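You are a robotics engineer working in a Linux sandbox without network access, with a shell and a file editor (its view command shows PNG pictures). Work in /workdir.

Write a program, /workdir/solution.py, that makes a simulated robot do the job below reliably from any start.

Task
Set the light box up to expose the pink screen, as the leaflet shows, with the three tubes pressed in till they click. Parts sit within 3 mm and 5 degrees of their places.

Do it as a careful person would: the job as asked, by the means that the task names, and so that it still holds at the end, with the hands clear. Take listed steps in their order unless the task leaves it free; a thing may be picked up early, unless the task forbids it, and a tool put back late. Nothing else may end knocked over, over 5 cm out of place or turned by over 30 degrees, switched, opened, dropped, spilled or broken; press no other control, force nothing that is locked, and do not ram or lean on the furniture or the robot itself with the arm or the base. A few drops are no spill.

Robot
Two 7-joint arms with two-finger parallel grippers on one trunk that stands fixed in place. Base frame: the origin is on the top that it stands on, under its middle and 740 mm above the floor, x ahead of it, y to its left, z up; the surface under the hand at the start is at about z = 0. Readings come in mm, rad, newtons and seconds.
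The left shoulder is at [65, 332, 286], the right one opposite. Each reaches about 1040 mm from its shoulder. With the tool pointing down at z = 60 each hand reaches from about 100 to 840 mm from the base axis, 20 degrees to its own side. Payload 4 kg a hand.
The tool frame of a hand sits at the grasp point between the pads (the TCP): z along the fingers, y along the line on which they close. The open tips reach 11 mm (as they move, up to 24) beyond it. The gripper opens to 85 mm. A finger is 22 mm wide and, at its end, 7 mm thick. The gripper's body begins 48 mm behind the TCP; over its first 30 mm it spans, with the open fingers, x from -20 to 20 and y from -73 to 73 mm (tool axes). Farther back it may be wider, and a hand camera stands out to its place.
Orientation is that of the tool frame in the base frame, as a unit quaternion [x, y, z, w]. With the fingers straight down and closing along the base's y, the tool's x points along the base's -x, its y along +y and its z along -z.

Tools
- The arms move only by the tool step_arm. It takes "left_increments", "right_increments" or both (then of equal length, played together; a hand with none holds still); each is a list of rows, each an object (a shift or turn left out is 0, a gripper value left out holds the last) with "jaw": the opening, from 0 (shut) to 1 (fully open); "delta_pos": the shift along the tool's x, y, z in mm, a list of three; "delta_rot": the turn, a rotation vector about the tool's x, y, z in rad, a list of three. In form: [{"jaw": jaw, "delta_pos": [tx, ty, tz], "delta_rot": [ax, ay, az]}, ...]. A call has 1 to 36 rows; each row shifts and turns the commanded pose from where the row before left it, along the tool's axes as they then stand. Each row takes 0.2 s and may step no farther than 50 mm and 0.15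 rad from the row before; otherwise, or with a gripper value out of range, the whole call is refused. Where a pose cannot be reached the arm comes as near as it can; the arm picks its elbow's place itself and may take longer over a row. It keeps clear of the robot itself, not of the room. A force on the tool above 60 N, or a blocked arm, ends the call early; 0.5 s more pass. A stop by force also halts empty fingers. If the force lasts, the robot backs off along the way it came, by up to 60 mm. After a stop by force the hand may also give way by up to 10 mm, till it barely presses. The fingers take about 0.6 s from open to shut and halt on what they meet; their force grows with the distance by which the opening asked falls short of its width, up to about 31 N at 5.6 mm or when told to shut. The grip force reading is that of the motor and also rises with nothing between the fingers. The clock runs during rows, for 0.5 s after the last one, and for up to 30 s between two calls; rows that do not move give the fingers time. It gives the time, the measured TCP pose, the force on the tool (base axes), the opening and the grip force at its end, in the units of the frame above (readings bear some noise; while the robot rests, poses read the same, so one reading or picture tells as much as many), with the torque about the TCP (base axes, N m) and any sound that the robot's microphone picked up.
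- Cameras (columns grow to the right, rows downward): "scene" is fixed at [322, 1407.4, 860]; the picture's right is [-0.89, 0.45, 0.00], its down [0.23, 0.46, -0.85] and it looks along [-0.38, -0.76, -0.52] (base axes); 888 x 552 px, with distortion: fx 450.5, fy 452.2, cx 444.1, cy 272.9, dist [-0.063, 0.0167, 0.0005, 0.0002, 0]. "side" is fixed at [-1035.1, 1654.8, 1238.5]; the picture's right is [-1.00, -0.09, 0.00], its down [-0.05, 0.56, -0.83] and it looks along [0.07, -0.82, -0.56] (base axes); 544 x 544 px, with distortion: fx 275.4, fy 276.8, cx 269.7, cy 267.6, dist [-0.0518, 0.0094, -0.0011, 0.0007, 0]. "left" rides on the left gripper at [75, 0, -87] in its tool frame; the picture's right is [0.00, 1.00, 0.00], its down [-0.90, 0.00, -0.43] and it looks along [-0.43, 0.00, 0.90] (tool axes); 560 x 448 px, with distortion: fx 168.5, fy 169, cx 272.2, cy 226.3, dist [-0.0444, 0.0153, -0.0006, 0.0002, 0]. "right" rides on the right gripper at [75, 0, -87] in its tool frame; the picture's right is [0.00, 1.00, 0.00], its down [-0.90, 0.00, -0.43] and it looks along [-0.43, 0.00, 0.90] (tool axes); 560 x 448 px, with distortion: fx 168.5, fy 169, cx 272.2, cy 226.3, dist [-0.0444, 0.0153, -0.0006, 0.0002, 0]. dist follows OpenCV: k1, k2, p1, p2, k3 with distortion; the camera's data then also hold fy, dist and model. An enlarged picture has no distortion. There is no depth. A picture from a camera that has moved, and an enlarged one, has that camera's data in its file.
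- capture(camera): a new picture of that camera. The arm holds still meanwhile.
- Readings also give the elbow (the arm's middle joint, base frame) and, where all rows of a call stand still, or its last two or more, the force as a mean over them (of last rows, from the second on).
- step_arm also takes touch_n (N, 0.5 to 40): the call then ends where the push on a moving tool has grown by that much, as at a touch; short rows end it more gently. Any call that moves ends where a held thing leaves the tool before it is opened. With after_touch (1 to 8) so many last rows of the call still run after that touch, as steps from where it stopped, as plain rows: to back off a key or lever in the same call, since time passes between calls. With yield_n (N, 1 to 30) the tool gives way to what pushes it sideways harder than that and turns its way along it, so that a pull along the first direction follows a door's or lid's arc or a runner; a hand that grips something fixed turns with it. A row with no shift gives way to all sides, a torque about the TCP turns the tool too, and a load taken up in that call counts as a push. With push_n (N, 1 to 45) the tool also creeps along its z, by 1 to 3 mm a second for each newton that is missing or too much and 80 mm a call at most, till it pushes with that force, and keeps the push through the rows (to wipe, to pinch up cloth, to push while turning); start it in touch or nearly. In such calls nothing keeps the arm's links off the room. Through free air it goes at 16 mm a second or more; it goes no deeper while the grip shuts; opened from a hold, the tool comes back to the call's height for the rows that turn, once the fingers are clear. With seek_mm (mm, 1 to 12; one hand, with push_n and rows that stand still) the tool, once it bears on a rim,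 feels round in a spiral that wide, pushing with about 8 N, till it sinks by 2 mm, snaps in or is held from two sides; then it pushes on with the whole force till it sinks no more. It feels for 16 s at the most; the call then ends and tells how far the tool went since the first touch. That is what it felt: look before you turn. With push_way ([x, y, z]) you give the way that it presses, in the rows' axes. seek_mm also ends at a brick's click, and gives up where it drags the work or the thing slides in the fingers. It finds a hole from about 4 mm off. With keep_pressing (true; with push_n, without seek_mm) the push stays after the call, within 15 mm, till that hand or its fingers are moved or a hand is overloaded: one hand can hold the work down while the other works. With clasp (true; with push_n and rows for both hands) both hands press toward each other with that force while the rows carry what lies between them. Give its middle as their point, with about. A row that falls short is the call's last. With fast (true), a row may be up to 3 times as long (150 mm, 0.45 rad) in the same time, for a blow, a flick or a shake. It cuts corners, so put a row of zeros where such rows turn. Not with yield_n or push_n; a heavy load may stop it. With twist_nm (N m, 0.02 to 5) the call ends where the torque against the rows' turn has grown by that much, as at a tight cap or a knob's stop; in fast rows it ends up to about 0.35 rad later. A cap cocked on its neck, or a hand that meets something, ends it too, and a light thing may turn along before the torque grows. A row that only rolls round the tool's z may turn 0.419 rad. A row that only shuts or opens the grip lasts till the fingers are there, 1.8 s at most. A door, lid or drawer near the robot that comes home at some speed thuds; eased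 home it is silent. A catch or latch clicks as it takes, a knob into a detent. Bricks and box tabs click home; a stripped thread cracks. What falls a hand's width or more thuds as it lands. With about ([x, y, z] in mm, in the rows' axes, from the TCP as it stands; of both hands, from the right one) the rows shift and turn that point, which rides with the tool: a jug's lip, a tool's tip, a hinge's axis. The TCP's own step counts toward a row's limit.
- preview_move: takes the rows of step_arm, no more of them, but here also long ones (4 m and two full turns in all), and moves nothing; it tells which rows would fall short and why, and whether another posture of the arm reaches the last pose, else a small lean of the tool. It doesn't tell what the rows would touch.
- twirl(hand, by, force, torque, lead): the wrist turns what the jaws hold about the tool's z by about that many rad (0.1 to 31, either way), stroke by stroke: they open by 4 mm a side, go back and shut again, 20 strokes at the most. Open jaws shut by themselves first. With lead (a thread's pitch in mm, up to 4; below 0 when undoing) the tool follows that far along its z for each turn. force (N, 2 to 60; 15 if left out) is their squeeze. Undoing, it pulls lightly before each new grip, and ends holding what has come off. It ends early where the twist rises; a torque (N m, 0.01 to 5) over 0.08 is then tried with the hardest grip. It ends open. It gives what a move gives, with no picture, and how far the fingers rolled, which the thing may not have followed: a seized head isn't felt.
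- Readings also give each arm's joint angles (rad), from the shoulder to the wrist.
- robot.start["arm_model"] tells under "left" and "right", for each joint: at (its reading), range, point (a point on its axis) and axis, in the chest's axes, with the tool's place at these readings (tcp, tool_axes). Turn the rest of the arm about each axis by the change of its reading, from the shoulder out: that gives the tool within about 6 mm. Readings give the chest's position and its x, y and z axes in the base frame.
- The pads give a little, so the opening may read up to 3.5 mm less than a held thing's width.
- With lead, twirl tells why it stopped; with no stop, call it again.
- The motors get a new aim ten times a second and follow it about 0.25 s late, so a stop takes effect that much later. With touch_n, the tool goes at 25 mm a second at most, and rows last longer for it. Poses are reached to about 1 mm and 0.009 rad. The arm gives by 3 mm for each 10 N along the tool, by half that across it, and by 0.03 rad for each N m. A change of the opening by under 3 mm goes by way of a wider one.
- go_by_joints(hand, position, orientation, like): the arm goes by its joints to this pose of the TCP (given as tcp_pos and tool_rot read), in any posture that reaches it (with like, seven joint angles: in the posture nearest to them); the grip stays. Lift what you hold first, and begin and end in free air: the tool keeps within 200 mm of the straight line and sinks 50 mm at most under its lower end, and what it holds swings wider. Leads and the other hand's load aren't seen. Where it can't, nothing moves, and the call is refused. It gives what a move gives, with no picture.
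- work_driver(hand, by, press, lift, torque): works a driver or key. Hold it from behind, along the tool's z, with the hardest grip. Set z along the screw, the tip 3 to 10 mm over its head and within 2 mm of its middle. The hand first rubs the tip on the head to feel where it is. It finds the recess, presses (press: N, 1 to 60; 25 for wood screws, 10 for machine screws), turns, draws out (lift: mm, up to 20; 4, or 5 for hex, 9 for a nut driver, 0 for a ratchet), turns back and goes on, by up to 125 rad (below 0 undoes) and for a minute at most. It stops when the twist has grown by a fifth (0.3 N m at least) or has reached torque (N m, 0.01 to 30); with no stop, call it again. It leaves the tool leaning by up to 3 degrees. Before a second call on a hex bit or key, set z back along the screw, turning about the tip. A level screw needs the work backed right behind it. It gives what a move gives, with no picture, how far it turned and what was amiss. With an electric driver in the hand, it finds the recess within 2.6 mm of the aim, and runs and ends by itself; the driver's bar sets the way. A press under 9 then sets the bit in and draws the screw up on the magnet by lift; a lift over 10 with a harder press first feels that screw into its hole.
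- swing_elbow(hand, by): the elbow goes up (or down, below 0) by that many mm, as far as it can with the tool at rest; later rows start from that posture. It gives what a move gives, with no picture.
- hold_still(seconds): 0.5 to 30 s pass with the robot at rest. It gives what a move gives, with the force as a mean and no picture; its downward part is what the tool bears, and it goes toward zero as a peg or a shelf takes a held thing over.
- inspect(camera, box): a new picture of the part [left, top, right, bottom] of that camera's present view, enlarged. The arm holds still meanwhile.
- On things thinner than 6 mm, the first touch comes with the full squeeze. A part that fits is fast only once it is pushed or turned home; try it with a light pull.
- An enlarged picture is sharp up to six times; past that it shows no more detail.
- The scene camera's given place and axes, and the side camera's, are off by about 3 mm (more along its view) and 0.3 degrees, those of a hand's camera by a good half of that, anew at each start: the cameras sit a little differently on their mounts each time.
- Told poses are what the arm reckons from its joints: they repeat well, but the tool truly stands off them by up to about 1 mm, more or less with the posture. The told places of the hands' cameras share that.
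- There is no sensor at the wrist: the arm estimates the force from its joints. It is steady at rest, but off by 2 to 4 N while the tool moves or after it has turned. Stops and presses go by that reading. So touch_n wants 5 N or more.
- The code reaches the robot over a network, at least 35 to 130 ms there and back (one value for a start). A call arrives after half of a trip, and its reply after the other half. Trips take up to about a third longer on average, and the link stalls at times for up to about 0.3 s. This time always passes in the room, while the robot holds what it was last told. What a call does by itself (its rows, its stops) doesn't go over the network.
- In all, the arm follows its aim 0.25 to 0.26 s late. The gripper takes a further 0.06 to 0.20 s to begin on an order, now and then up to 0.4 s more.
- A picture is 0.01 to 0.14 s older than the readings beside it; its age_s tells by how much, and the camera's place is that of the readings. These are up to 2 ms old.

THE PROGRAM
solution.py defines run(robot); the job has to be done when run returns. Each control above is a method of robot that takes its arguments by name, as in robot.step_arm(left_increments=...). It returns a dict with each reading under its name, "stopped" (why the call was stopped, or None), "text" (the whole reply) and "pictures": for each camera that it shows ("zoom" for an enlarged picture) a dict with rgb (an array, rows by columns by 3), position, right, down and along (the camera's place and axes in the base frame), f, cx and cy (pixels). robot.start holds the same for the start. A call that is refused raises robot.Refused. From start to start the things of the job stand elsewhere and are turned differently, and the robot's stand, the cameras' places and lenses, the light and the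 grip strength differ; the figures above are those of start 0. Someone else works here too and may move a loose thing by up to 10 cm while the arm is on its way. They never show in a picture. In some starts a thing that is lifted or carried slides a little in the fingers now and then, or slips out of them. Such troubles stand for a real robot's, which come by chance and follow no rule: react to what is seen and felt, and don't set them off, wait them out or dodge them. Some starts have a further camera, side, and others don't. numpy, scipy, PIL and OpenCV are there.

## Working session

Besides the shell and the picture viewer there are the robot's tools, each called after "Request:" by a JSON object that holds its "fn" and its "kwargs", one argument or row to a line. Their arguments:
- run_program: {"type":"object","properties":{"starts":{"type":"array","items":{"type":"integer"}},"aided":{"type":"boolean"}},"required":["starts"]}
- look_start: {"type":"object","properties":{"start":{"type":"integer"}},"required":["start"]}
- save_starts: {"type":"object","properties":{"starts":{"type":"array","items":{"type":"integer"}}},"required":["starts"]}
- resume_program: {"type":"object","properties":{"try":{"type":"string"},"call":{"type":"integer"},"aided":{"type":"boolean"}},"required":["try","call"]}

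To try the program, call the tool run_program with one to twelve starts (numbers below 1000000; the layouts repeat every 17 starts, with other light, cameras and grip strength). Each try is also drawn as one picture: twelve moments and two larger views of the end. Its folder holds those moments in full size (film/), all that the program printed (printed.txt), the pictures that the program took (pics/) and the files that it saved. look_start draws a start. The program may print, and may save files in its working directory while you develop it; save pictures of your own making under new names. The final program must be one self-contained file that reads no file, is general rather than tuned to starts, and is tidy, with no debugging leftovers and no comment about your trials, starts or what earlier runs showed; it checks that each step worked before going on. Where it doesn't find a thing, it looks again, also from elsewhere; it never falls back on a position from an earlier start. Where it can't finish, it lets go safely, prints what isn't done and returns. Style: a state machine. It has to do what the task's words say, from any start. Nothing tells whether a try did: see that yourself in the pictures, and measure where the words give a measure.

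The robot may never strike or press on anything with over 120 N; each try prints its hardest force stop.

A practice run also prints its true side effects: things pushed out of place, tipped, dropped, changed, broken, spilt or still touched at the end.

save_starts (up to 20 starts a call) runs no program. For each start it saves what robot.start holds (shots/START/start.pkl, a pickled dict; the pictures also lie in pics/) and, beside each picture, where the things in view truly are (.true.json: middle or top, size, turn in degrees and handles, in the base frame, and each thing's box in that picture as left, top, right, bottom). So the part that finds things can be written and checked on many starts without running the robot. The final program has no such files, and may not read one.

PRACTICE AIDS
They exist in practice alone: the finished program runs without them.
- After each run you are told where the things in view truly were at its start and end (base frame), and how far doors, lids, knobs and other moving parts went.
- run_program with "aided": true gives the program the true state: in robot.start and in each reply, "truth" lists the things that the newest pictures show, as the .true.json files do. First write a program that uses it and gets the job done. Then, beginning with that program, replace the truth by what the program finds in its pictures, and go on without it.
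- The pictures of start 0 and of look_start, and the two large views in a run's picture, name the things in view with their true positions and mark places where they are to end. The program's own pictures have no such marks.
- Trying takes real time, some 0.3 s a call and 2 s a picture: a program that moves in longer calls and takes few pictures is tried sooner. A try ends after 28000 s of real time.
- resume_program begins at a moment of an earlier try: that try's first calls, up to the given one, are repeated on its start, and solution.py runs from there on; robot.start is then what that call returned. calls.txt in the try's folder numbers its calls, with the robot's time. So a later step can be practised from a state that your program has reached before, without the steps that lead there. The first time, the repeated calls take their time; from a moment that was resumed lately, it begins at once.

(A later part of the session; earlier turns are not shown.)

```bash
cd /workdir; cat src/p6_job.py
```

```text
# ---------------------------------------------------------------- the job

# A step of the leaflet: the part, what it goes on, its seats there, and how high over a seat they first meet.
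Step = namedtuple("Step", "shape base seats entry")
STEPS = [Step(TUBE, BOX, [shift(0, row, CLIP_HEIGHT) for row in CLIP_ROWS], 21.0),
         Step(GLASS, BOX, [shift(z=RIM)], PIN_TOP - RIM),
         Step(SCREEN, GLASS, [shift(z=PANE_TOP)], GLASS.top - PANE_TOP),
         Step(PAD, SCREEN, [shift(z=MESH_TOP)], SCREEN.top - MESH_TOP),
         Step(RING, PAD, [shift(x, 0, PAD_TOP) for x in (PEG_X, -PEG_X)], PEG_TOP - PAD_TOP)]
PARTS = [step.shape for step in STEPS]
BOARDS = [TUBE_BOARD, PAD_BOARD]

# For each thing: how many there are, the usual height of its origin, and how far a first guess at its pose may be off.
Sought = namedtuple("Sought", "count level spread")
SOUGHT = {BOX: Sought(1, 0, (3, 3, 1, 0.3, 0.3, 2)),
          GLASS: Sought(1, 6, (3, 3, 4, 2, 2, 2)),
          SCREEN: Sought(1, 6, (3, 3, 4, 2.5, 2.5, 2)),
          PAD: Sought(1, 5, (3, 3, 4, 3.5, 3.5, 3)),
          UPTURNED_PAD: Sought(1, 40, (4, 4, 4, 5, 4, 4)),
          TUBE: Sought(3, 12, (3, 3, 4, 0, 4, 3)),
          RING: Sought(2, 4, (4, 4, 4, 12, 12, 0)),
          LYING_RING: Sought(1, 24, (4, 4, 4, 0, 6, 12)),
          PAD_BOARD: Sought(1, 0, (4, 4, 0.3, 0, 0, 2)),
          TUBE_BOARD: Sought(1, 0, (4, 4, 0.3, 0, 0, 2)),
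          LEAFLET: Sought(1, 0, (8, 8, 0.3, 0, 0, 2))}
BASE_SPREAD = (2, 2, 0.7, 0.25, 0.25, 0.5)
BELIEVABLE, SURE = 0.25, 0.42         # scores
MOST_SETBACKS = 15


def survey_poses(hand, visit):
    """Where a hand looks from; each further visit is from other places."""
    side = SIDES[hand]
    x, y, z = ((350, 0, 290), (290, 60, 290), (420, -60, 290))[visit % 3]
    along = [pointing_down(x, side * (y + offset), z, -side * np.pi / 2) for offset in (20, 220, 420)]
    return along + [pointing_down(x - 90, side * (y + 130), z, np.pi)]


def tidied(shape, pose):
    """A measured pose with a tube's roll taken out, a ring's top upward, and not sunk into the table."""
    if shape is TUBE:
        pose = rolled_upright(pose)
    elif shape is RING and pose[2, 2] < -0.55:
        pose = pose @ FLIP
    return raised(pose, max(0, -0.7 - apply(pose, shape.skin)[:, 2].min()))


def sighting(shape, pose, views, others):
    """What the views make of the guess that a thing of that shape lies at that pose."""
    if not toppled(shape, pose):
        return confirm(Thing(shape, pose), views, SOUGHT[shape].spread, others)
    if shape is PAD:
        seen = sighting(UPTURNED_PAD, pose, views, others)
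        return Thing(PAD, seen.pose, seen.score)
    seen = sighting(LYING_RING, rolled_upright(pose @ inverse(AS_RING)), views, others)
    return Thing(RING, rolled_upright(seen.pose) @ AS_RING, seen.score)


def search(shape, views, area, others, level, guesses=()):
    """The shape's believable poses in the area, the best first, that are not taken up by its twins or the box."""
    twins = [other.pose for other in others if other.shape is shape]
    poses = likely_poses(shape, views, area, level, 4 + 2 * SOUGHT[shape].count, twins) + list(guesses)
    if shape in (BOX, GLASS):
        poses += [pose @ turn(Z, np.pi) for pose in poses]
    found = [sighting(shape, pose, views, others) for pose in poses]
    kept = []
    for thing in sorted(found, key=lambda thing: -thing.score):
        points = apply(thing.pose, shape.skin)
        solids = [other for other in kept + others if other.shape in (shape, BOX)]
        if thing.score > BELIEVABLE and all(solid.distance(points).min() > -3.5 for solid in solids):
            kept.append(Thing(shape, tidied(shape, thing.pose), thing.score))
    return kept


def lying_ring_guesses(views, area, level, count):
    poses = likely_poses(LYING_RING, views, area, level, count)
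    return [pose @ turn(Z, yaw) @ AS_RING for pose in poses for yaw in np.arange(4) * np.pi / 4]


def places_after_fall(shape, views, place, others):
    """Guesses at where a part lies that was lost at that place, with known things of its colour left out of view."""
    lookalikes = (RING, GLASS, BOX, LEAFLET) if shape is RING else (shape,)
    views = [view.without([thing for thing in others if thing.shape in lookalikes]) for view in views]
    guesses = fallen_poses(shape, views, place, others)
    if shape is PAD:
        guesses += fallen_poses(UPTURNED_PAD, views, place, others)
    if shape is RING:
        guesses += [pose @ AS_RING for pose in fallen_poses(LYING_RING, views, place, others)]
        guesses += lying_ring_guesses(views, TABLE_AREA, SOUGHT[LYING_RING].level, 12)
    return guesses


def search_boards(views, others):
    """The two boards, which look much alike: the best pair that lies apart, else the best one."""
    found = [search(shape, views, TABLE_AREA, others, 0) for shape in BOARDS]
    choices = [[a, b] for a, b in itertools.product(*found) if gap_between(a.pose, b.pose)[0] > 200]
    choices += [boards[:1] for boards in found]
    return max(choices, key=lambda boards: sum(thing.score for thing in boards))


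def misfit(shape, pose, seat):
    """How far a part is from a seat: sideways and in height (mm), and in angle (degrees)."""
    local = inverse(seat) @ pose
    if shape is RING:
        angle = tilt_of(local)
    elif shape is TUBE:
        angle = np.arccos(min(1.0, abs(local[0, 0])))
    else:
        angle = min(gap_between(alike, local)[1] for alike in alike_poses(shape, np.eye(4)))
    return np.hypot(local[0, 3], local[1, 3]), abs(local[2, 3]), np.degrees(angle)


def lies_on(part, box):
    points = apply(inverse(box.pose) @ part.pose, part.shape.supports)
    return np.all(np.abs(points[:, :2]) < BOX.bounds[:2, 1] - 5, axis=1).any()


def sits_in(part, seat):
    limits = {TUBE: (3.0, 5.0, 4.0), RING: (4.5, 3.0, 5.0)}.get(part.shape, (3.0, 3.0, 2.0))
    return bool(np.all(np.less(misfit(part.shape, part.pose, seat), limits)))


class Job:
    """The state machine. Each state is a method that gives the next state, or None at the end."""

    def __init__(self, robot):
        self.arms = {hand: Arm(robot, hand) for hand in HANDS}
        self.arm = self.arms["right"]
        self.things = [Thing(STAND, np.eye(4))]
        self.seated = {}              # part -> index of its seat
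        self.setbacks = 0             # since the last part was seated
        self.shunned = []             # the (hand, tool pose) of each grip tried since then
        self.surveys = 0
        self.close_views = []         # of the place where the part was just sought in vain
        self.tubes_redone = False
        self.step = STEPS[0]
        self.part = self.plan = None
        self.staging = False          # whether the part goes to the table instead of its seat
        self.held = None              # the held part in the tool frame
        self.pinched = None           # the part's point that was between the fingertips when they shut
        self.rest_push = 0.0          # the force reading while the held part touches nothing
        self.tries = 0                # at seating the held part

    def run(self):
        state = self.survey
        while state and self.setbacks < MOST_SETBACKS:
            try:
                state = state()
            except Trouble as trouble:
                print(f"{state.__name__}: {trouble}")
                self.setbacks += 1
                state = self.recover
        self.finish()

    # ---- what is known

    def all_of(self, shape):
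        return [thing for thing in self.things if thing.shape is shape]

    def others(self, *things):
        return [thing for thing in self.things if thing not in things]

    def seated_of(self, shape):
        return [seat for part, seat in self.seated.items() if part.shape is shape]

    @property
    def base(self):
        return self.all_of(self.step.base)[0]

    @property
    def stack(self):
        return self.all_of(BOX) + list(self.seated)

    def move_stack(self, base_pose):
        """Takes the base to lie at that pose, with all that is fitted under and in it."""
        change = base_pose @ inverse(self.base.pose)
        for thing in self.stack:
            thing.pose = change @ thing.pose

    def measure_base(self, views):
        """Measures what the part goes on, unless that is the box under the glass; tells if it could."""
        seen = fit(self.base, views, BASE_SPREAD, self.others(self.base))
        if seen.score > 0.3 and self.part.shape is not GLASS:
            self.move_stack(seen.pose)
        return seen.score > 0.3

    def free_seats(self):
        taken = self.seated_of(self.step.shape)
        return {index: self.base.pose @ seat for index, seat in enumerate(self.step.seats) if index not in taken}

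    def find_again(self, thing, views):
        """A thing's pose, sought at and around its last place; None if it is not in sight."""
        reach = 125 + np.hypot(*thing.shape.bounds[:2, 1])
        area = [(middle - reach, middle + reach) for middle in thing.position[:2]]
        guesses = [thing.pose]
        if thing.shape is RING and toppled(RING, thing.pose):
            guesses += lying_ring_guesses(views, area, thing.position[2], 3)
        for found in search(thing.shape, views, area, self.others(thing), thing.position[2], guesses):
            if found.score > SURE or gap_between(found.pose, thing.pose)[0] < 12:
                return min(alike_poses(thing.shape, found.pose), key=lambda pose: gap_between(pose, thing.pose)[1])
        return None

    def find_all(self, shape, views, before):
        """The things of that shape not yet in place, given all things as they were last known.

        A thing that a later step needs may just be covered, and is then taken to lie where it lay.
        Any other is also sought where it may have fallen. If it is not found it gets the score 0,
        and its pose then only tells the next survey where to search most closely.
        """
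        count = SOUGHT[shape].count - len(self.all_of(shape))
        known = [thing for thing in before if thing.shape is shape and thing not in self.things]
        guesses = [thing.pose for thing in known]
        found = search(shape, views, TABLE_AREA, self.things, SOUGHT[shape].level, guesses) if count else []
        sure = [thing for thing in found if thing.score > SURE]
        lost = [thing for thing in known if all(gap_between(thing.pose, other.pose)[0] > 12 for other in sure)]
        if known and shape is not self.step.shape and all(thing.score for thing in lost):
            return (sure + lost)[:count]
        if lost and shape in PARTS:
            for thing in lost:
                rest = [other for other in before if other.score and other is not thing]
                guesses += places_after_fall(shape, views, thing.position, rest)
            found = search(shape, views, TABLE_AREA, self.things, SOUGHT[shape].level, guesses)
        unseen = [thing.pose for thing in lost] + [shift(*np.mean(TABLE_AREA, 1))] * count
        return (found + [Thing(shape, pose, 0.0) for pose in unseen])[:count]

    def plan_for(self, part, seats):
        """How to move the part to a seat or, when staging, to a free place."""
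        others = self.others(part)
        goals = staging_goals(part, others) if self.staging else [] if toppled(part.shape, part.pose) else seats
        return plan_move(part, goals, others, self.arm.hand, self.shunned)

    def holds_part(self):
        return self.held is not None and -5 < self.arm.width - self.plan.grip.width < 3

    def measure_held(self, views):
        """Measures how the part lies in the fingers, between whose pads it can slide and turn; tells if it could."""
        arm, held = self.arm, self.held
        if not self.holds_part():
            raise Trouble(f"the {held.shape.name} has left the fingers")
        guess = Thing(held.shape, arm.pose @ held.pose)
        pivot = inverse(held.pose) @ shift(z=finger_reach(arm.width) - 6)
        sag, swivel = {GLASS: (1.8, 0.6), SCREEN: (0.7, 0.3), PAD: (0.4, 1.0)}.get(held.shape, (0.4, 0.4))
        steady, slid = (fit(guess, views, spread, self.stack, pivot=pivot) for spread in (
            (1, 0.4, 1, sag, 1.5, swivel), (4, 0.4, 4, sag, 6, swivel * (4 if held.shape is PAD else 1))))
        hanging = apply(inverse(arm.pose) @ slid.pose, self.pinched)[2] > finger_reach(arm.width) - 3.5
        best = slid if hanging and slid.score > steady.score + 0.05 else steady
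        self.part.pose = best.pose if best.score > BELIEVABLE else guess.pose
        held.pose = inverse(arm.pose) @ self.part.pose
        return best.score > BELIEVABLE

    # ---- moving

    def rise(self, arm):
        """Takes an empty hand up to where it may go by its joints."""
        if arm.pose[2, 3] < HIGH - 10:
            arm.follow([self.high_over(arm.hand, arm.pose)])

    def high_over(self, hand, tool):
        """The pose from which a hand comes down to that one: behind or over it, or else nearer the open room."""
        def merit(pose):
            way = [blend(pose, tool, share) for share in (0, 0.25, 0.5, 0.75)]
            return np.sum([(strain(hand, on) < np.inf, hand_room(on, 85, self.things) > 0) for on in way])

        height = max(0, HIGH - tool[2, 3])
        inward = unit((OPEN_ROOM[hand] - tool)[:2, 3])
        poses = [backed_off(tool, height / max(-tool[2, 2], 0.5)), raised(tool, height)]
        return max((shift(*aside * inward) @ pose for aside in (0, 40, 90) for pose in poses), key=merit)

    def park(self, arm):
        if not arm.parked:
            self.rise(arm)
            arm.fly(PARKS[arm.hand])
            arm.parked = True

    def take_up(self, hand):
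        """Makes that hand the working one, with the other out of its way."""
        for arm in self.arms.values():
            if arm.hand != hand:
                self.park(arm)
        self.arm = self.arms[hand]

    def travel(self, goal):
        """Takes the empty working hand to goal: a short way directly, a long one from above."""
        arm = self.arm
        near = np.all(np.less(gap_between(arm.pose, goal), (150, 0.8)))
        poses = route(arm.hand, arm.pose, goal, arm.width, self.things) if near else None
        if poses is None:
            self.rise(arm)
            arm.fly(self.high_over(arm.hand, goal))
        arm.go(*poses or [goal])

    def vantage(self, tool):
        """A pose behind and beside that one, from which the camera sees the place from another side."""
        poses = [backed_off(tool, back) @ shift(y=aside) for back in (120, 90) for aside in (55, -55)]
        usable = [pose for pose in poses if hand_room(pose, self.arm.width, self.things) > 10]
        return min(usable + [backed_off(tool, HOVER)], key=lambda pose: round(min(strain(self.arm.hand, pose), 99) / 2))

    def look_twice(self, tool):
        """Measures the part from two places behind that tool pose; tells whether it lay as expected."""
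        part, expected, looks = self.part, self.part.pose, []
< truncated lines 303-312 >
...     part.pose = seen
                break
        return np.all(np.less(gap_between(part.pose, expected), (8, 0.25)))

    def tool_over(self, goal, height):
        return raised(tool_for(self.held.shape, goal, inverse(self.held.pose)), height)

    def way_to(self, goal, height):
        """The poses that carry the held part to that height over goal."""
        arm = self.arm
        poses = route(arm.hand, arm.pose, self.tool_over(goal, height), arm.width, self.others(self.part), self.held)
        if poses is None:
            raise Trouble(f"no way to carry the {self.part.shape.name}")
        return poses

    def let_go(self):
        """Opens the fingers a little, with no load on them."""
        arm = self.arm
        arm.ease(self.rest_push + (0 if self.part.shape is TUBE else 3))
        self.part.pose = tidied(self.part.shape, arm.pose @ self.held.pose)
        self.held = None
        arm.set_jaws(max(arm.width, self.plan.grip.width) + 9)

    def draw_back(self):
        self.arm.follow([backed_off(self.arm.aim, 24)], step=6)
        self.arm.follow([backed_off(self.arm.aim, HOVER - 24)])

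    # ---- states

    def survey(self):
        """Looks over the whole table with both hands and finds the things not yet in place."""
        views = []
        for hand in sorted(HANDS, key=lambda hand: hand != self.arm.hand):
            self.take_up(hand)
            arm = self.arm
            self.rise(arm)
            arm.set_jaws(85)
            shots = []
            for pose in survey_poses(hand, self.surveys):
                arm.fly(pose)
                shots.append((arm.picture(), arm.pose))
            arm.mount = calibrate_mount([picture for picture, _ in shots])
            views += [View(picture, tool, arm.mount, arm.width) for picture, tool in shots]
        self.surveys += 1
        before, self.things = self.things, self.all_of(STAND) + (self.stack if self.seated else [])
        base_pose = self.find_again(self.base, views) if self.seated else None
        if base_pose is not None:
            self.move_stack(base_pose)
        for shape in [BOX, LEAFLET] + PARTS[1:-1] + [TUBE, RING]:
            self.things += self.find_all(shape, self.close_views * (shape is self.step.shape) + views, before)
        self.things += search_boards(views, self.things)
        self.close_views = []
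        missing = [thing.shape.name for thing in self.things if not thing.score and thing.shape is not LEAFLET]
        self.things = [thing for thing in self.things if thing.score or thing.shape is not LEAFLET]
        if missing:
            raise Trouble("not found: " + ", ".join(missing))
        return self.choose

    def choose(self):
        """Picks the next part by the leaflet's order, first one that lies on the box, and plans how to move it."""
        clicked_in = sum(arm.clicks for arm in self.arms.values())
        if clicked_in < len(self.seated) and not self.seated_of(GLASS) and not self.tubes_redone:
            print("choose: a tube has popped out of its clips")
            self.seated, self.tubes_redone = {}, True
        steps = [step for step in STEPS if set(self.all_of(step.shape)) - set(self.seated)]
        if not steps:
            return None
        self.step = steps[0]
        loose = [part for part in self.all_of(self.step.shape) if part not in self.seated]
        loose = [part for part in loose if lies_on(part, self.stack[0])] or loose
        seats = [(0.01 * index, pose) for index, seat in self.free_seats().items()
                 for pose in alike_poses(self.step.shape, seat)]
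        for self.staging in (False, True):
            plans = [(self.plan_for(part, seats), part) for part in loose]
            plans = [(plan, part) for plan, part in plans if plan]
            if plans:
                self.plan, self.part = min(plans, key=lambda pair: pair[0].cost)
                return self.sight_pins if self.part.shape is GLASS and not self.staging else self.approach
        self.part = loose[0]
        return self.push

    def sight_pins(self):
        """Measures the box with the hand that is to bring the glass, which will hide it."""
        box, plan = self.base, self.plan
        self.take_up(plan.hand)
        self.arm.set_jaws(85)
        tool, views = plan.goal @ plan.grip.pose, []
        for pose in (self.vantage(raised(tool, 30)), backed_off(tool, HOVER)):
            self.travel(pose)
            views += self.arm.look(outline(box))
        seen = fit(box, views, SOUGHT[BOX].spread, self.others(box))
        if seen.score < 0.35:
            raise Trouble("the light box cannot be made out")
        self.plan = plan._replace(goal=seen.pose @ inverse(box.pose) @ plan.goal)
        self.move_stack(seen.pose)
        as_known, opposite = (fit(Thing(PINS, box.pose @ turn(Z, yaw)), views, (0.3, 0.3, 0.3, 0, 0, 0.1),
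                                  self.others(box)).score for yaw in (0, np.pi))
        if opposite < as_known + 0.2:
            return self.approach
        box.pose = box.pose @ turn(Z, np.pi)
        self.setbacks += 1
        return self.choose

    def push(self):
        """Slides a tube that no grip can reach along its length."""
        part = self.part
        push = plan_push(part, self.others(part)) if part.shape is TUBE else None
        if push is None:
            return self.make_room
        hand, start, end = push
        self.take_up(hand)
        arm, planned_for = self.arm, part.position
        self.setbacks += 1
        arm.set_jaws(85)
        if not self.look_twice(shift(*(part.position - start[:3, 3]) * (1, 1, 0)) @ raised(start, 45)):
            return self.choose
        start, end = (shift(*(part.position - planned_for) * (1, 1, 0)) @ pose for pose in (start, end))
        arm.set_jaws(0)
        self.travel(backed_off(start, HOVER))
        arm.go(backed_off(start, 32), within=0.9)
        if arm.feel(start) > 4:
            raise Trouble("the fingers met something beside the tube")
        arm.feel(end, 8)
        way = (arm.pose[:3, 3] - start[:3, 3]) * (1, 1, 0)
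        part.pose = shift(*unit(way) * max(0, np.linalg.norm(way) - 10)) @ part.pose
        arm.follow([blend(arm.aim, start, 3 / max(gap_between(arm.aim, start)[0], 3))])
        self.draw_back()
        return self.choose

    def make_room(self):
        """Plans to put aside a loose neighbour of a part that cannot be got at."""
        stuck = self.part
        points = apply(stuck.pose, stuck.shape.skin)
        gaps = {thing: thing.distance(points).min() for thing in self.others(stuck, *self.seated)}
        neighbours = [thing for thing, gap in gaps.items() if gap < 60 and thing.shape in PARTS]
        for part in sorted(neighbours, key=gaps.get)[:2]:
            self.plan, self.part = self.plan_for(part, []), part
            if self.plan:
                return self.approach
        raise Trouble(f"no way to get at the {stuck.shape.name}")

    def approach(self):
        """Brings the open hand over the part and makes sure of where the part lies."""
        part, grip = self.part, self.plan.grip
        self.take_up(self.plan.hand)
        self.arm.set_jaws(grip.opening)
        self.shunned.append((self.plan.hand, part.pose @ grip.pose))
        as_expected = self.look_twice(part.pose @ grip.pose)
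        cost = visit_cost(self.arm.hand, part.pose @ grip.pose, grip.opening - 2, self.others(part), LIFT, [part])
        if as_expected and cost < np.inf:
            return self.grip
        self.shunned.pop()
        self.setbacks += 0.5
        return self.choose

    def grip(self):
        """Lowers the fingers round the part, shuts them and lifts it."""
        arm, part, grip = self.arm, self.part, self.plan.grip
        tool = part.pose @ grip.pose
        arm.go(backed_off(tool, 32), within=0.9)
        left = arm.feel(tool)
        if left > 2.5:
            raise Trouble(f"the fingers met something {left:.0f} mm before their place")
        arm.set_jaws(0)
        if not -5 < arm.width - grip.width < 3:
            raise Trouble(f"the fingers shut to {arm.width:.1f} mm, not {grip.width:.0f}")
        in_hand = inverse(arm.pose) @ part.pose
        in_hand[1, 3] = inverse(grip.pose)[1, 3]
        self.held, self.tries = Thing(part.shape, in_hand), 0
        self.pinched = apply(inverse(in_hand), finger_reach(grip.width) * Z)
        arm.follow([raised(arm.aim, LIFT + 10 * (part.shape is GLASS))], step=6)
        return self.carry

    def carry(self):
        """Carries the part low over the table to above its place."""
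        self.measure_held(self.arm.look())
        self.arm.go(*self.way_to(self.plan.goal, 25 if self.staging else self.step.entry + 22))
        return self.put_down if self.staging else self.align

    def put_down(self):
        """Sets the part down on the table to grip it anew; one that is left to tip over is sought again."""
        self.measure_held(self.arm.look())
        self.rest_push = self.arm.push
        self.arm.feel(self.tool_over(self.plan.goal, -BOARD_TOP))
        self.let_go()
        self.draw_back()
        self.setbacks += 1
        return self.choose if tilt_of(self.plan.goal) < 0.1 else self.survey

    def align(self):
        """Lines the part up just over its seat, measuring both in the same pictures."""
        arm, base = self.arm, self.base
        seat = inverse(base.pose) @ self.plan.goal
        for look in range(5):
            held = Thing(self.held.shape, arm.pose @ self.held.pose)
            views = arm.look(np.r_[outline(held), outline(base)] if look else None)
            if not self.measure_held(views):
                raise Trouble(f"the {held.shape.name} cannot be made out in the fingers")
            if not self.measure_base(views):
                raise Trouble(f"the {base.shape.name} cannot be made out")
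            self.plan = self.plan._replace(goal=base.pose @ seat)
            over = self.tool_over(self.plan.goal, self.step.entry + 5)
            distance, angle = gap_between(arm.pose, over)
            arm.go(over, within=1.0)
            if look and distance < 2 and angle < 0.025:
                return self.seat
        raise Trouble(f"the {self.part.shape.name} does not come to rest in the fingers")

    def seat(self):
        """Lowers the part till its seat bears it."""
        arm, part, goal = self.arm, self.part, self.plan.goal
        self.rest_push, arm.clicked = arm.push, False
        self.tries += 1
        arm.feel(self.tool_over(goal, -5), 14 if part.shape is TUBE else 7)
        self.measure_held(arm.look())
        if arm.clicked and part.shape is TUBE or misfit(part.shape, part.pose, goal)[1] < 2.5:
            return self.release if self.step.base is BOX else self.centre
        if self.tries >= 4:
            raise Trouble(f"the {part.shape.name} does not go in")
        print(f"seat: the {part.shape.name} stopped short of its seat")
        arm.follow([raised(arm.aim, goal[2, 3] + self.step.entry + 15 - part.position[2])], step=6)
        return self.align

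    def centre(self):
        """Slides the seated part to its place as reckoned from the glass, lest the play in the stack add up."""
        arm, part, glass = self.arm, self.part, self.all_of(GLASS)[0]
        for _ in range(3):
            views = arm.look(outline(glass))
            self.measure_held(views)
            seen = fit(glass, views, BASE_SPREAD, self.others(glass))
            ways = [(apply(seen.pose, seat[:3, 3]) - part.position)[:2] for seat in self.step.seats]
            way = min(ways, key=np.linalg.norm)
            if seen.score < 0.5 or np.linalg.norm(way) < (1.2 if part.shape is RING else 0.7):
                break
            goal = shift(*way.clip(-1.5, 1.5)) @ arm.aim
            arm.follow([raised(arm.aim, 3), raised(goal, 3), goal])
        return self.release

    def release(self):
        """Lets go of the seated part; a tube has to have clicked and to stay so."""
        self.let_go()
        return self.press if self.part.shape is TUBE and not self.arm.clicked else self.check

    def press(self):
        """Takes the tube in its clips again and presses it down."""
        arm = self.arm
        self.tries += 1
        if self.tries > 7:
            raise Trouble("the tube does not click in")
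        self.rest_push = arm.push
        arm.set_jaws(0)
        self.held = Thing(TUBE, inverse(arm.pose) @ self.part.pose)
        arm.press(12 + 3 * self.tries)
        return self.release

    def check(self):
        """Sees whether the part sits in its place."""
        arm, part = self.arm, self.part
        self.draw_back()
        arm.set_jaws(85)
        views = arm.look(np.r_[outline(part), outline(self.base)])
        self.measure_base(views)
        seen = fit(part, views, np.multiply(SOUGHT[part.shape].spread, 0.4), self.others(part))
        part.pose = seen.pose
        for index, seat in self.free_seats().items():
            if seen.score > 0.3 and sits_in(part, seat) and (arm.clicked or part.shape is not TUBE):
                self.seated[part], self.setbacks, self.shunned = index, 0, []
                print(f"the {part.shape.name} is in place")
                return self.choose
        raise Trouble(f"the {part.shape.name} does not sit right")

    def recover(self):
        """Empties the hand and takes it clear, to begin anew from a look over the table."""
        arm = self.arm
        arm.rest()
        if self.holds_part():
            self.put_back()
        elif self.held:
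            self.part.pose, self.held = arm.pose @ self.held.pose, None
        elif arm.reading("grip_force") > 10:
            arm.set_jaws(arm.width + 9)
        self.draw_back()
        return self.survey

    def put_back(self):
        """Lays the held part down on a free place nearby, or else right below."""
        arm, part, others = self.arm, self.part, self.others(self.part)
        try:
            arm.follow([raised(arm.aim, 25)], step=6)
            part.pose = arm.pose @ self.held.pose
            _, place = best_goal(arm.hand, part, self.plan.grip, staging_goals(part, others), others, np.inf)
            if place is not None:
                arm.follow(self.way_to(place, 25), touch_n=12)
        except Trouble as trouble:
            print(f"put_back: {trouble}")
        self.rest_push = arm.push
        arm.feel(raised(arm.aim, 15 - arm.aim[2, 3]))
        self.let_go()

    def finish(self):
        """Takes both hands clear and tells what is not done."""
        for action in [self.recover] * bool(self.held) + [partial(self.park, arm) for arm in self.arms.values()]:
            try:
                action()
            except Trouble as trouble:
                print(f"finish: {trouble}")
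        undone = [shape.name for shape in PARTS for _ in range(SOUGHT[shape].count - len(self.seated_of(shape)))]
        print("not done: " + ", ".join(undone) if undone else "the light box is set up")


def run(robot):
    Job(robot).run()
```

```bash
cd /workdir; cat src/p5_arm.py
```

```text
# ---------------------------------------------------------------- one arm

GIVE = 0.3                            # mm that a pressing hand gives for each newton
HIGH = 250.0                          # from this height on, a hand may go by its joints
PARKS = {hand: pointing_down(80, side * 545, 340, np.pi) for hand, side in SIDES.items()}
OPEN_ROOM = {hand: pointing_down(370, side * 200, 330, np.pi) for hand, side in SIDES.items()}


class Arm:
    """Moves one hand, works its gripper and takes pictures with its camera."""

    def __init__(self, robot, hand):
        self.robot, self.hand = robot, hand
        self.mount = NOMINAL_MOUNT
        self.parked = False
        self.reply = robot.start
        self.aim = self.pose          # the commanded pose, as well as it is known
        self.clicked = False          # whether a click was heard, and no pop since
        self.clicks = 0               # all clicks heard, less the pops

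    def reading(self, name):
        return self.reply[f"{self.hand}_{name}"]

    @property
    def pose(self):
        return make_pose(Rotation.from_quat(self.reading("tool_rot")).as_matrix(), self.reading("tcp_pos"))

    @property
    def width(self):
        return self.reading("width")

    @property
    def push(self):
        """The upward force on the tool."""
        return self.reading("contact_force")[2]

    def ask(self, control, **arguments):
        """The reply of one of the robot's controls, with note taken of the sounds in it."""
        try:
            reply = getattr(self.robot, control)(**arguments)
        except self.robot.Refused as refusal:
            raise Trouble(f"{control} was refused: {refusal}") from refusal
        heard = " ".join(line for line in reply["text"].splitlines() if line.startswith("heard"))
        for sound in re.findall("snap|click|pop", heard):
            self.clicked = sound != "pop"
            self.clicks += 1 if self.clicked else -1
        return reply

    def call(self, control, **arguments):
        """Runs a control that gives readings; tells why it was stopped, if it was."""
        self.reply = self.ask(control, **arguments)
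        if self.reply["stopped"]:
            self.aim = self.pose
        return self.reply["stopped"]

    def rest(self):
        self.call("hold_still", seconds=0.5)

    def follow(self, poses, step=25.0, **guard):
        """Leads the tool through the poses; tells whether a guard's touch ended that early."""
        aims = [self.aim]
        for pose in poses:
            distance, angle = gap_between(aims[-1], pose)
            count = int(np.ceil(max(distance / step, angle / 0.14) - 1e-3))
            aims += [blend(aims[-1], pose, (k + 1) / count) for k in range(count)]
        rows = [{"delta_pos": apply(inverse(a), b[:3, 3]).tolist(), "delta_rot": rotation_between(a, b).tolist()}
                for a, b in zip(aims, aims[1:])]
        self.parked = False
        for first in range(0, len(rows), 36):
            increments = {f"{self.hand}_increments": rows[first:first + 36]}
            if len(poses) > 2 and "fall short" in self.ask("preview_move", **increments)["text"]:
                raise Trouble(f"the {self.hand} arm cannot follow that way")
            stopped = self.call("step_arm", **increments, **guard)
            if stopped and guard and "as much as was asked" in stopped:
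                return True
            if stopped:
                raise Trouble(stopped)
            self.aim = aims[min(first + 36, len(rows))]
        return False

    def go(self, *poses, within=1.5):
        """Moves through free air and makes sure that the tool arrives at the last pose.

        Small misses are mostly the joints' play, so they are only partly corrected.
        """
        for way in [poses] + [poses[-1:]] * 3:
            self.follow(way)
            if np.linalg.norm(self.reading("contact_force")) > 14:
                self.aim = self.pose
                raise Trouble(f"the {self.hand} hand has run against something")
            distance, angle = gap_between(self.pose, poses[-1])
            self.aim = blend(self.aim, self.pose, 0.4 if distance < 2 and angle < 0.02 else 1)
            if distance < within and angle < within / 100 or distance > 25 or angle > 0.2:
                break
        if distance > 3 or angle > 0.03:
            raise Trouble(f"the {self.hand} hand fell {distance:.0f} mm and {np.degrees(angle):.0f} degrees short")

    def feel(self, goal, force=6.0):
        """Moves slowly toward goal till the push grows by that force; gives the way that is left."""
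        self.follow([goal], step=3.0, touch_n=force)
        return gap_between(self.pose, goal)[0]

    def press(self, force):
        """Presses down with about that force, and takes it off again."""
        aim, height = self.aim, self.pose[2, 3]
        self.follow([raised(aim, -GIVE * force)], step=2)
        self.follow([raised(aim, self.pose[2, 3] - height)])

    def ease(self, rest_push):
        """Draws back till the tool no longer presses on what is under it."""
        for _ in range(3):
            if self.push - rest_push > 2.5:
                self.follow([raised(self.aim, GIVE * min(self.push - rest_push, 30))])

    def jump(self, goal):
        """Goes by the joints to a pose high over the table, with the elbow up."""
        joints = posture(self.hand, goal)
        self.parked = False
        stopped = self.call("go_by_joints", hand=self.hand, position=goal[:3, 3].tolist(),
                            orientation=Rotation.from_matrix(goal[:3, :3]).as_quat().tolist(),
                            **({} if joints is None else {"like": joints.tolist()}))
        self.aim = self.pose
        if stopped or gap_between(self.pose, goal)[0] > 8:
            raise Trouble(stopped or f"the {self.hand} hand was held up on its way")

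    def fly(self, goal):
        """Jumps to goal, by way of the open room before the shoulder if the direct way fails."""
        try:
            self.jump(goal)
        except Trouble:
            self.jump(OPEN_ROOM[self.hand])
            self.jump(goal)

    def set_jaws(self, opening):
        if abs(opening - self.width) > 1 or opening == 0:
            self.call("step_arm", **{f"{self.hand}_increments": [{"jaw": float(np.clip(opening / 85, 0, 1))}] * 2})

    def picture(self):
        self.rest()
        return self.ask("capture", camera=self.hand)["pictures"][self.hand]

    def look(self, closely_at=None):
        """A view from where the hand is, and an enlarged one of the points closely_at if given."""
        views = [View(self.picture(), self.pose, self.mount, self.width)]
        points = [] if closely_at is None else closely_at[views[0].shows(closely_at)]
        if len(points):
            pixels = views[0].pixels(points)
            low, high = (pixels.min(0) - 14).clip(0), np.minimum(pixels.max(0) + 14, views[0].rgb.shape[1::-1])
            zoom = self.ask("inspect", camera=self.hand, box=[int(value) for value in (*low, *high)])
            views.append(View(zoom["pictures"]["zoom"], self.pose, self.mount, self.width))
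        return views
```

```bash
cd /workdir; sed -n 298,316p src/p6_job.py; cat dev/resume_world.py; cat dev/build.sh; cat dev/tail.py; grep -n "" runs/032_start106/calls.txt | sed -n 85,150p | cut -c1-200
```

```text
        return min(usable + [backed_off(tool, HOVER)], key=lambda pose: round(min(strain(self.arm.hand, pose), 99) / 2))

    def look_twice(self, tool):
        """Measures the part from two places behind that tool pose; tells whether it lay as expected."""
        part, expected, looks = self.part, self.part.pose, []
        for pose in (self.vantage(tool), backed_off(tool, 45), None):
            if pose is not None:
                self.travel(pose)
                looks.append(self.arm.look(outline(part) if looks else None))
            seen = self.find_again(part, sum(looks, []) if pose is None else looks[-1])
            if seen is None:
                self.close_views = looks[-1]
                raise Trouble(f"the {part.shape.name} is not in sight")
            if pose is None or gap_between(seen, expected)[0] > 12:
                part.pose = seen
                break
        return np.all(np.less(gap_between(part.pose, expected), (8, 0.25)))

    def tool_over(self, goal, height):
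"""resume_world.py RUN_START N [drops SALT DICT] -> solution.py that begins with the world as known at survey N of that try"""
import sys,pickle,glob,numpy as np
d='/workdir/runs/'+sys.argv[1].replace('_','_start')+'/'
W,step=pickle.load(open(d+f'world{int(sys.argv[2]):02d}.pkl','rb'))
W=[(n,np.round(p,5).tolist(),float(sc),seat) for n,p,sc,seat in W]
import os
if os.environ.get('LOST'):
    W=[(n,(np.eye(4)+np.outer([*eval(os.environ['LOST']),0],[0,0,0,1])).tolist() if n==step and seat is None else p,max(sc,0.3),seat) for n,p,sc,seat in W]
s=''.join(open(f).read() for f in sorted(glob.glob('/workdir/src/p*.py')))+open('/workdir/dev/tail.py').read()
s+=f'''
_W={W!r}
_init=Job.__init__
def _i(self,robot):
    _init(self,robot); SH={{_nm(s):s for s in (BOX,TUBE,GLASS,SCREEN,PAD,RING,TUBE_BOARD,PAD_BOARD,LEAFLET,STAND)}}
    self.things=[]
    for n,p,sc,seat in _W:
        t=Thing(SH[n],np.array(p),sc); self.things.append(t)
        if seat is not None: self.seated[t]=seat
    self.step=[s for s in STEPS if s.shape.name=={step!r}][0]
    self.arm=min(self.arms.values(),key=lambda a:a.pose[2,3]); self.arm.clicks=len(self.seated_of(TUBE))
Job.__init__=_i
'''
if len(sys.argv)>3: s+=f'_SALT={sys.argv[4]}; _NDROP={sys.argv[5]}\n'+open('/workdir/dev/drops.py').read()
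open('/workdir/solution.py','w').write(s); print(step,[(n,np.round(np.array(p)[:3,3]).tolist(),seat) for n,p,sc,seat in W])
#!/bin/bash
# build.sh [final | drops SALT "{'tube':2,...}"]
cd /workdir
if [ "$1" = final ]; then cat src/p*.py > solution.py
elif [ "$1" = drops ]; then (cat src/p*.py dev/tail.py; echo "_SALT=$2; _NDROP=$3"; cat dev/drops.py) > solution.py
else cat src/p*.py dev/tail.py > solution.py; fi
python -c "import ast;ast.parse(open('solution.py').read())" && wc -l solution.py


# ======== DEV ONLY
import pickle as _pk, time as _time, sys as _sys
np.set_printoptions(suppress=True,precision=1,linewidth=200)
_LOG=open('log.txt','w'); _T0=_time.process_time(); _JOB=[None]; _NV=[0]; _FITS=[]
def _log(*a): print(*a,file=_LOG,flush=True)
def _d(t): return f'{t.shape.name} {t.position} yaw {np.degrees(yaw_of(t.pose)):.1f} tilt {np.degrees(tilt_of(t.pose) if t.shape is not TUBE else np.arcsin(t.pose[2,0])):.1f} sc {t.score:.2f}'
_vi=View.__init__
def _v(self,picture,tool,mount,opening=None):
    _vi(self,picture,tool,mount,opening); self.id=None
    if opening is not None:
        self.id=_NV[0]; _NV[0]+=1; p=dict(picture); p['rgb']=cv2.imencode('.png',p['rgb'])[1]; _pk.dump((p,tool,mount,opening),open(f'v{self.id:03d}.pkl','wb'))
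View.__init__=_v
_fit=fit
def fit(thing,views,spread,others=(),**kw):
    r=_fit(thing,views,spread,others,**kw); who=_sys._getframe(1).f_code.co_name
    if who not in('confirm','calibrate_mount'):
        who=who.replace('<genexpr>','held').replace('<listcomp>','pins')
        dd=inverse(thing.pose)@r.pose
        _log(f'   fit#{len(_FITS)} {who} v{[v.id for v in views]}',_d(r),'d',dd[:3,3],np.degrees(rotation_between(thing.pose,r.pose)))
        _rec(thing,r,views,spread,others)
    return r
def _nm(sh): return 'tube board' if sh is TUBE_BOARD else 'pad board' if sh is PAD_BOARD else sh.name
def _rec(a,r,views,spread,others):
    _FITS.append((_nm(a.shape),a.pose.copy(),r.pose.copy(),[v.id for v in views],spread,[(_nm(o.shape),o.pose.copy()) for o in others])); _pk.dump(_FITS,open('fits.pkl','wb'))
_search=search
def search(shape,views,area,others,levels,guesses=(),**k):
    if not views: return []
    r=_search(shape,views,area,others,levels,guesses,**k)
    _log(f'   search#{len(_FITS)} {_nm(shape)} v{views[0].id}-{views[-1].id}:',' | '.join(_d(t)[len(shape.name):] for t in r[:SOUGHT[shape].count+1]))
    g=Thing(shape,guesses[0] if len(guesses) else np.eye(4)); _rec(g,r[0] if r else g,views,SOUGHT[shape].spread,others); return r
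_call=Arm.call
def _c(self,control,**kw):
    r=_call(self,control,**kw)
    if control!='hold_still' or 'heard' in self.reply['text']:
        rows=kw.get(self.hand+'_increments',[]); q=self.reading('joint angles')
        _log(f"  {self.reply['t']:.1f} {self.hand[0]} {control[:4]} {len(rows)}{'J' if rows and 'jaw' in rows[0] else ''}{' T%g'%kw['touch_n'] if 'touch_n' in kw else ''} {self.reading('tcp_pos')} F{self.reading('contact_force')} w{self.width} G{self.reading('grip_force'):.0f} q3={q[2]:.1f} q7={q[6]:.1f} e{self.reading('elbow')[2]:.0f}",('TOUCH' if 'as much as was asked' in (r or '') else (r or '')[:200]),*[l for l in self.reply['text'].splitlines() if l.startswith('heard')])
    return r
Arm.call=_c
def _wrap(n):
    f=getattr(Job,n)
    def g(self):
        _log(f'== {n} {self.part.shape.name if self.part else ""} cpu {_time.process_time()-_T0:.0f}')
        try: r=f(self)
        except Trouble as e: _log('!! TROUBLE',e); raise
        if n=='choose' and self.plan and r:
            p=self.plan; z=p.grip.pose[:3,2]; _log('   plan',_d(self.part),p.hand,f'cost {p.cost:.1f} at',p.grip.pose[:3,3]+24*z,f'lean {np.degrees(np.arccos(-z[2])):.0f} open {p.grip.opening}','staging' if self.staging else '',p.goal[:3,3])
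        if n in('seat','check') and self.plan: _log('   misfit',np.round(misfit(self.part.shape,self.part.pose,self.plan.goal),2))
        return r
    g.__name__=n; setattr(Job,n,g)
for _n in 'survey choose push approach grip carry put_down align seat release check recover finish press centre make_room sight_pins withdraw look_around'.split():
    if hasattr(Job,_n): _wrap(_n)
_TRUE={}
_ask=Arm.ask
def _a(self,control,**kw):
    r=_ask(self,control,**kw)
    if control=='capture' and r.get('truth'):
        t=r['truth']; t=t['things'] if isinstance(t,dict) else t
        for x in t: _TRUE.setdefault(x['name'],{})[tuple(x['centre'])]=x
    return r
Arm.ask=_a
_sv=Job.survey
def _s(self):
    _TRUE.clear()
    try: return _sv(self)
    finally:
        key={'tube':'lamp tube','film glass':'framed film glass','screen':'coated screen','pad':'pressure pad','ring':'ring weight'}[self.step.shape.name]
        if _TRUE: _log('   TRUE',[(x['centre'],x['yaw'],x['tilt']) for x in _TRUE.get(key,{}).values()])
        _log('   BELIEF',[(apply(t.pose,t.shape.bounds.mean(1)).round().tolist(),round(np.degrees(yaw_of(t.pose))),round(np.degrees(tilt_of(t.pose))),round(float(t.score),2)) for t in self.all_of(self.step.shape) if t not in self.seated])
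        _pk.dump(([(_nm(t.shape),t.pose,t.score,self.seated.get(t)) for t in self.things],self.step.shape.name),open(f'world{self.surveys:02d}.pkl','wb'))
_s.__name__='survey'; Job.survey=_s
85:85 166.7 s capture
86:86 167.1 s preview_move
87:87 170.4 s step_arm
88:88 171.4 s hold_still
89:89 171.4 s capture
90:90 172.3 s step_arm
91:91 173.3 s hold_still
92:92 173.4 s capture
93:93 173.4 s inspect
94:94 174.3 s step_arm
95:95 177.0 s step_arm
96:96 178.1 s hold_still
97:97 178.1 s capture
98:98 178.9 s step_arm
99:99 179.7 s step_arm
100:100 180.8 s step_arm
101:101 182.0 s step_arm
102:102 183.1 s step_arm
103:103 183.9 s step_arm
104:104 185.0 s step_arm
105:105 186.4 s step_arm
106:106 187.3 s step_arm
107:107 188.9 s step_arm
108:108 189.9 s hold_still
109:109 190.0 s capture
110:110 190.0 s inspect
111:111 192.3 s step_arm
112:112 194.1 s step_arm
113:113 203.2 s go_by_joints
114:114 204.9 s step_arm
115:115 206.0 s hold_still
116:116 206.0 s capture
117:117 206.7 s preview_move
118:118 208.4 s step_arm
119:119 209.5 s hold_still
120:120 209.5 s capture
121:121 209.6 s inspect
122:122 211.5 s hold_still
123:123 212.8 s step_arm
124:124 213.8 s step_arm
125:125 215.7 s step_arm
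126:126 217.3 s step_arm
127:127 219.5 s go_by_joints
128:128 220.5 s hold_still
129:129 220.6 s capture
130:130 223.1 s go_by_joints
131:131 224.2 s hold_still
132:132 224.2 s capture
133:133 227.2 s go_by_joints
134:134 228.3 s hold_still
135:135 228.3 s capture
136:136 232.4 s go_by_joints
137:137 233.5 s hold_still
138:138 233.5 s capture
139:139 240.8 s go_by_joints
140:140 252.6 s go_by_joints
141:141 253.6 s hold_still
142:142 253.7 s capture
143:143 256.2 s go_by_joints
144:144 257.3 s hold_still
145:145 257.3 s capture
146:146 260.3 s go_by_joints
147:147 261.4 s hold_still
148:148 261.5 s capture
149:149 265.6 s go_by_joints
150:150 266.6 s hold_still
```

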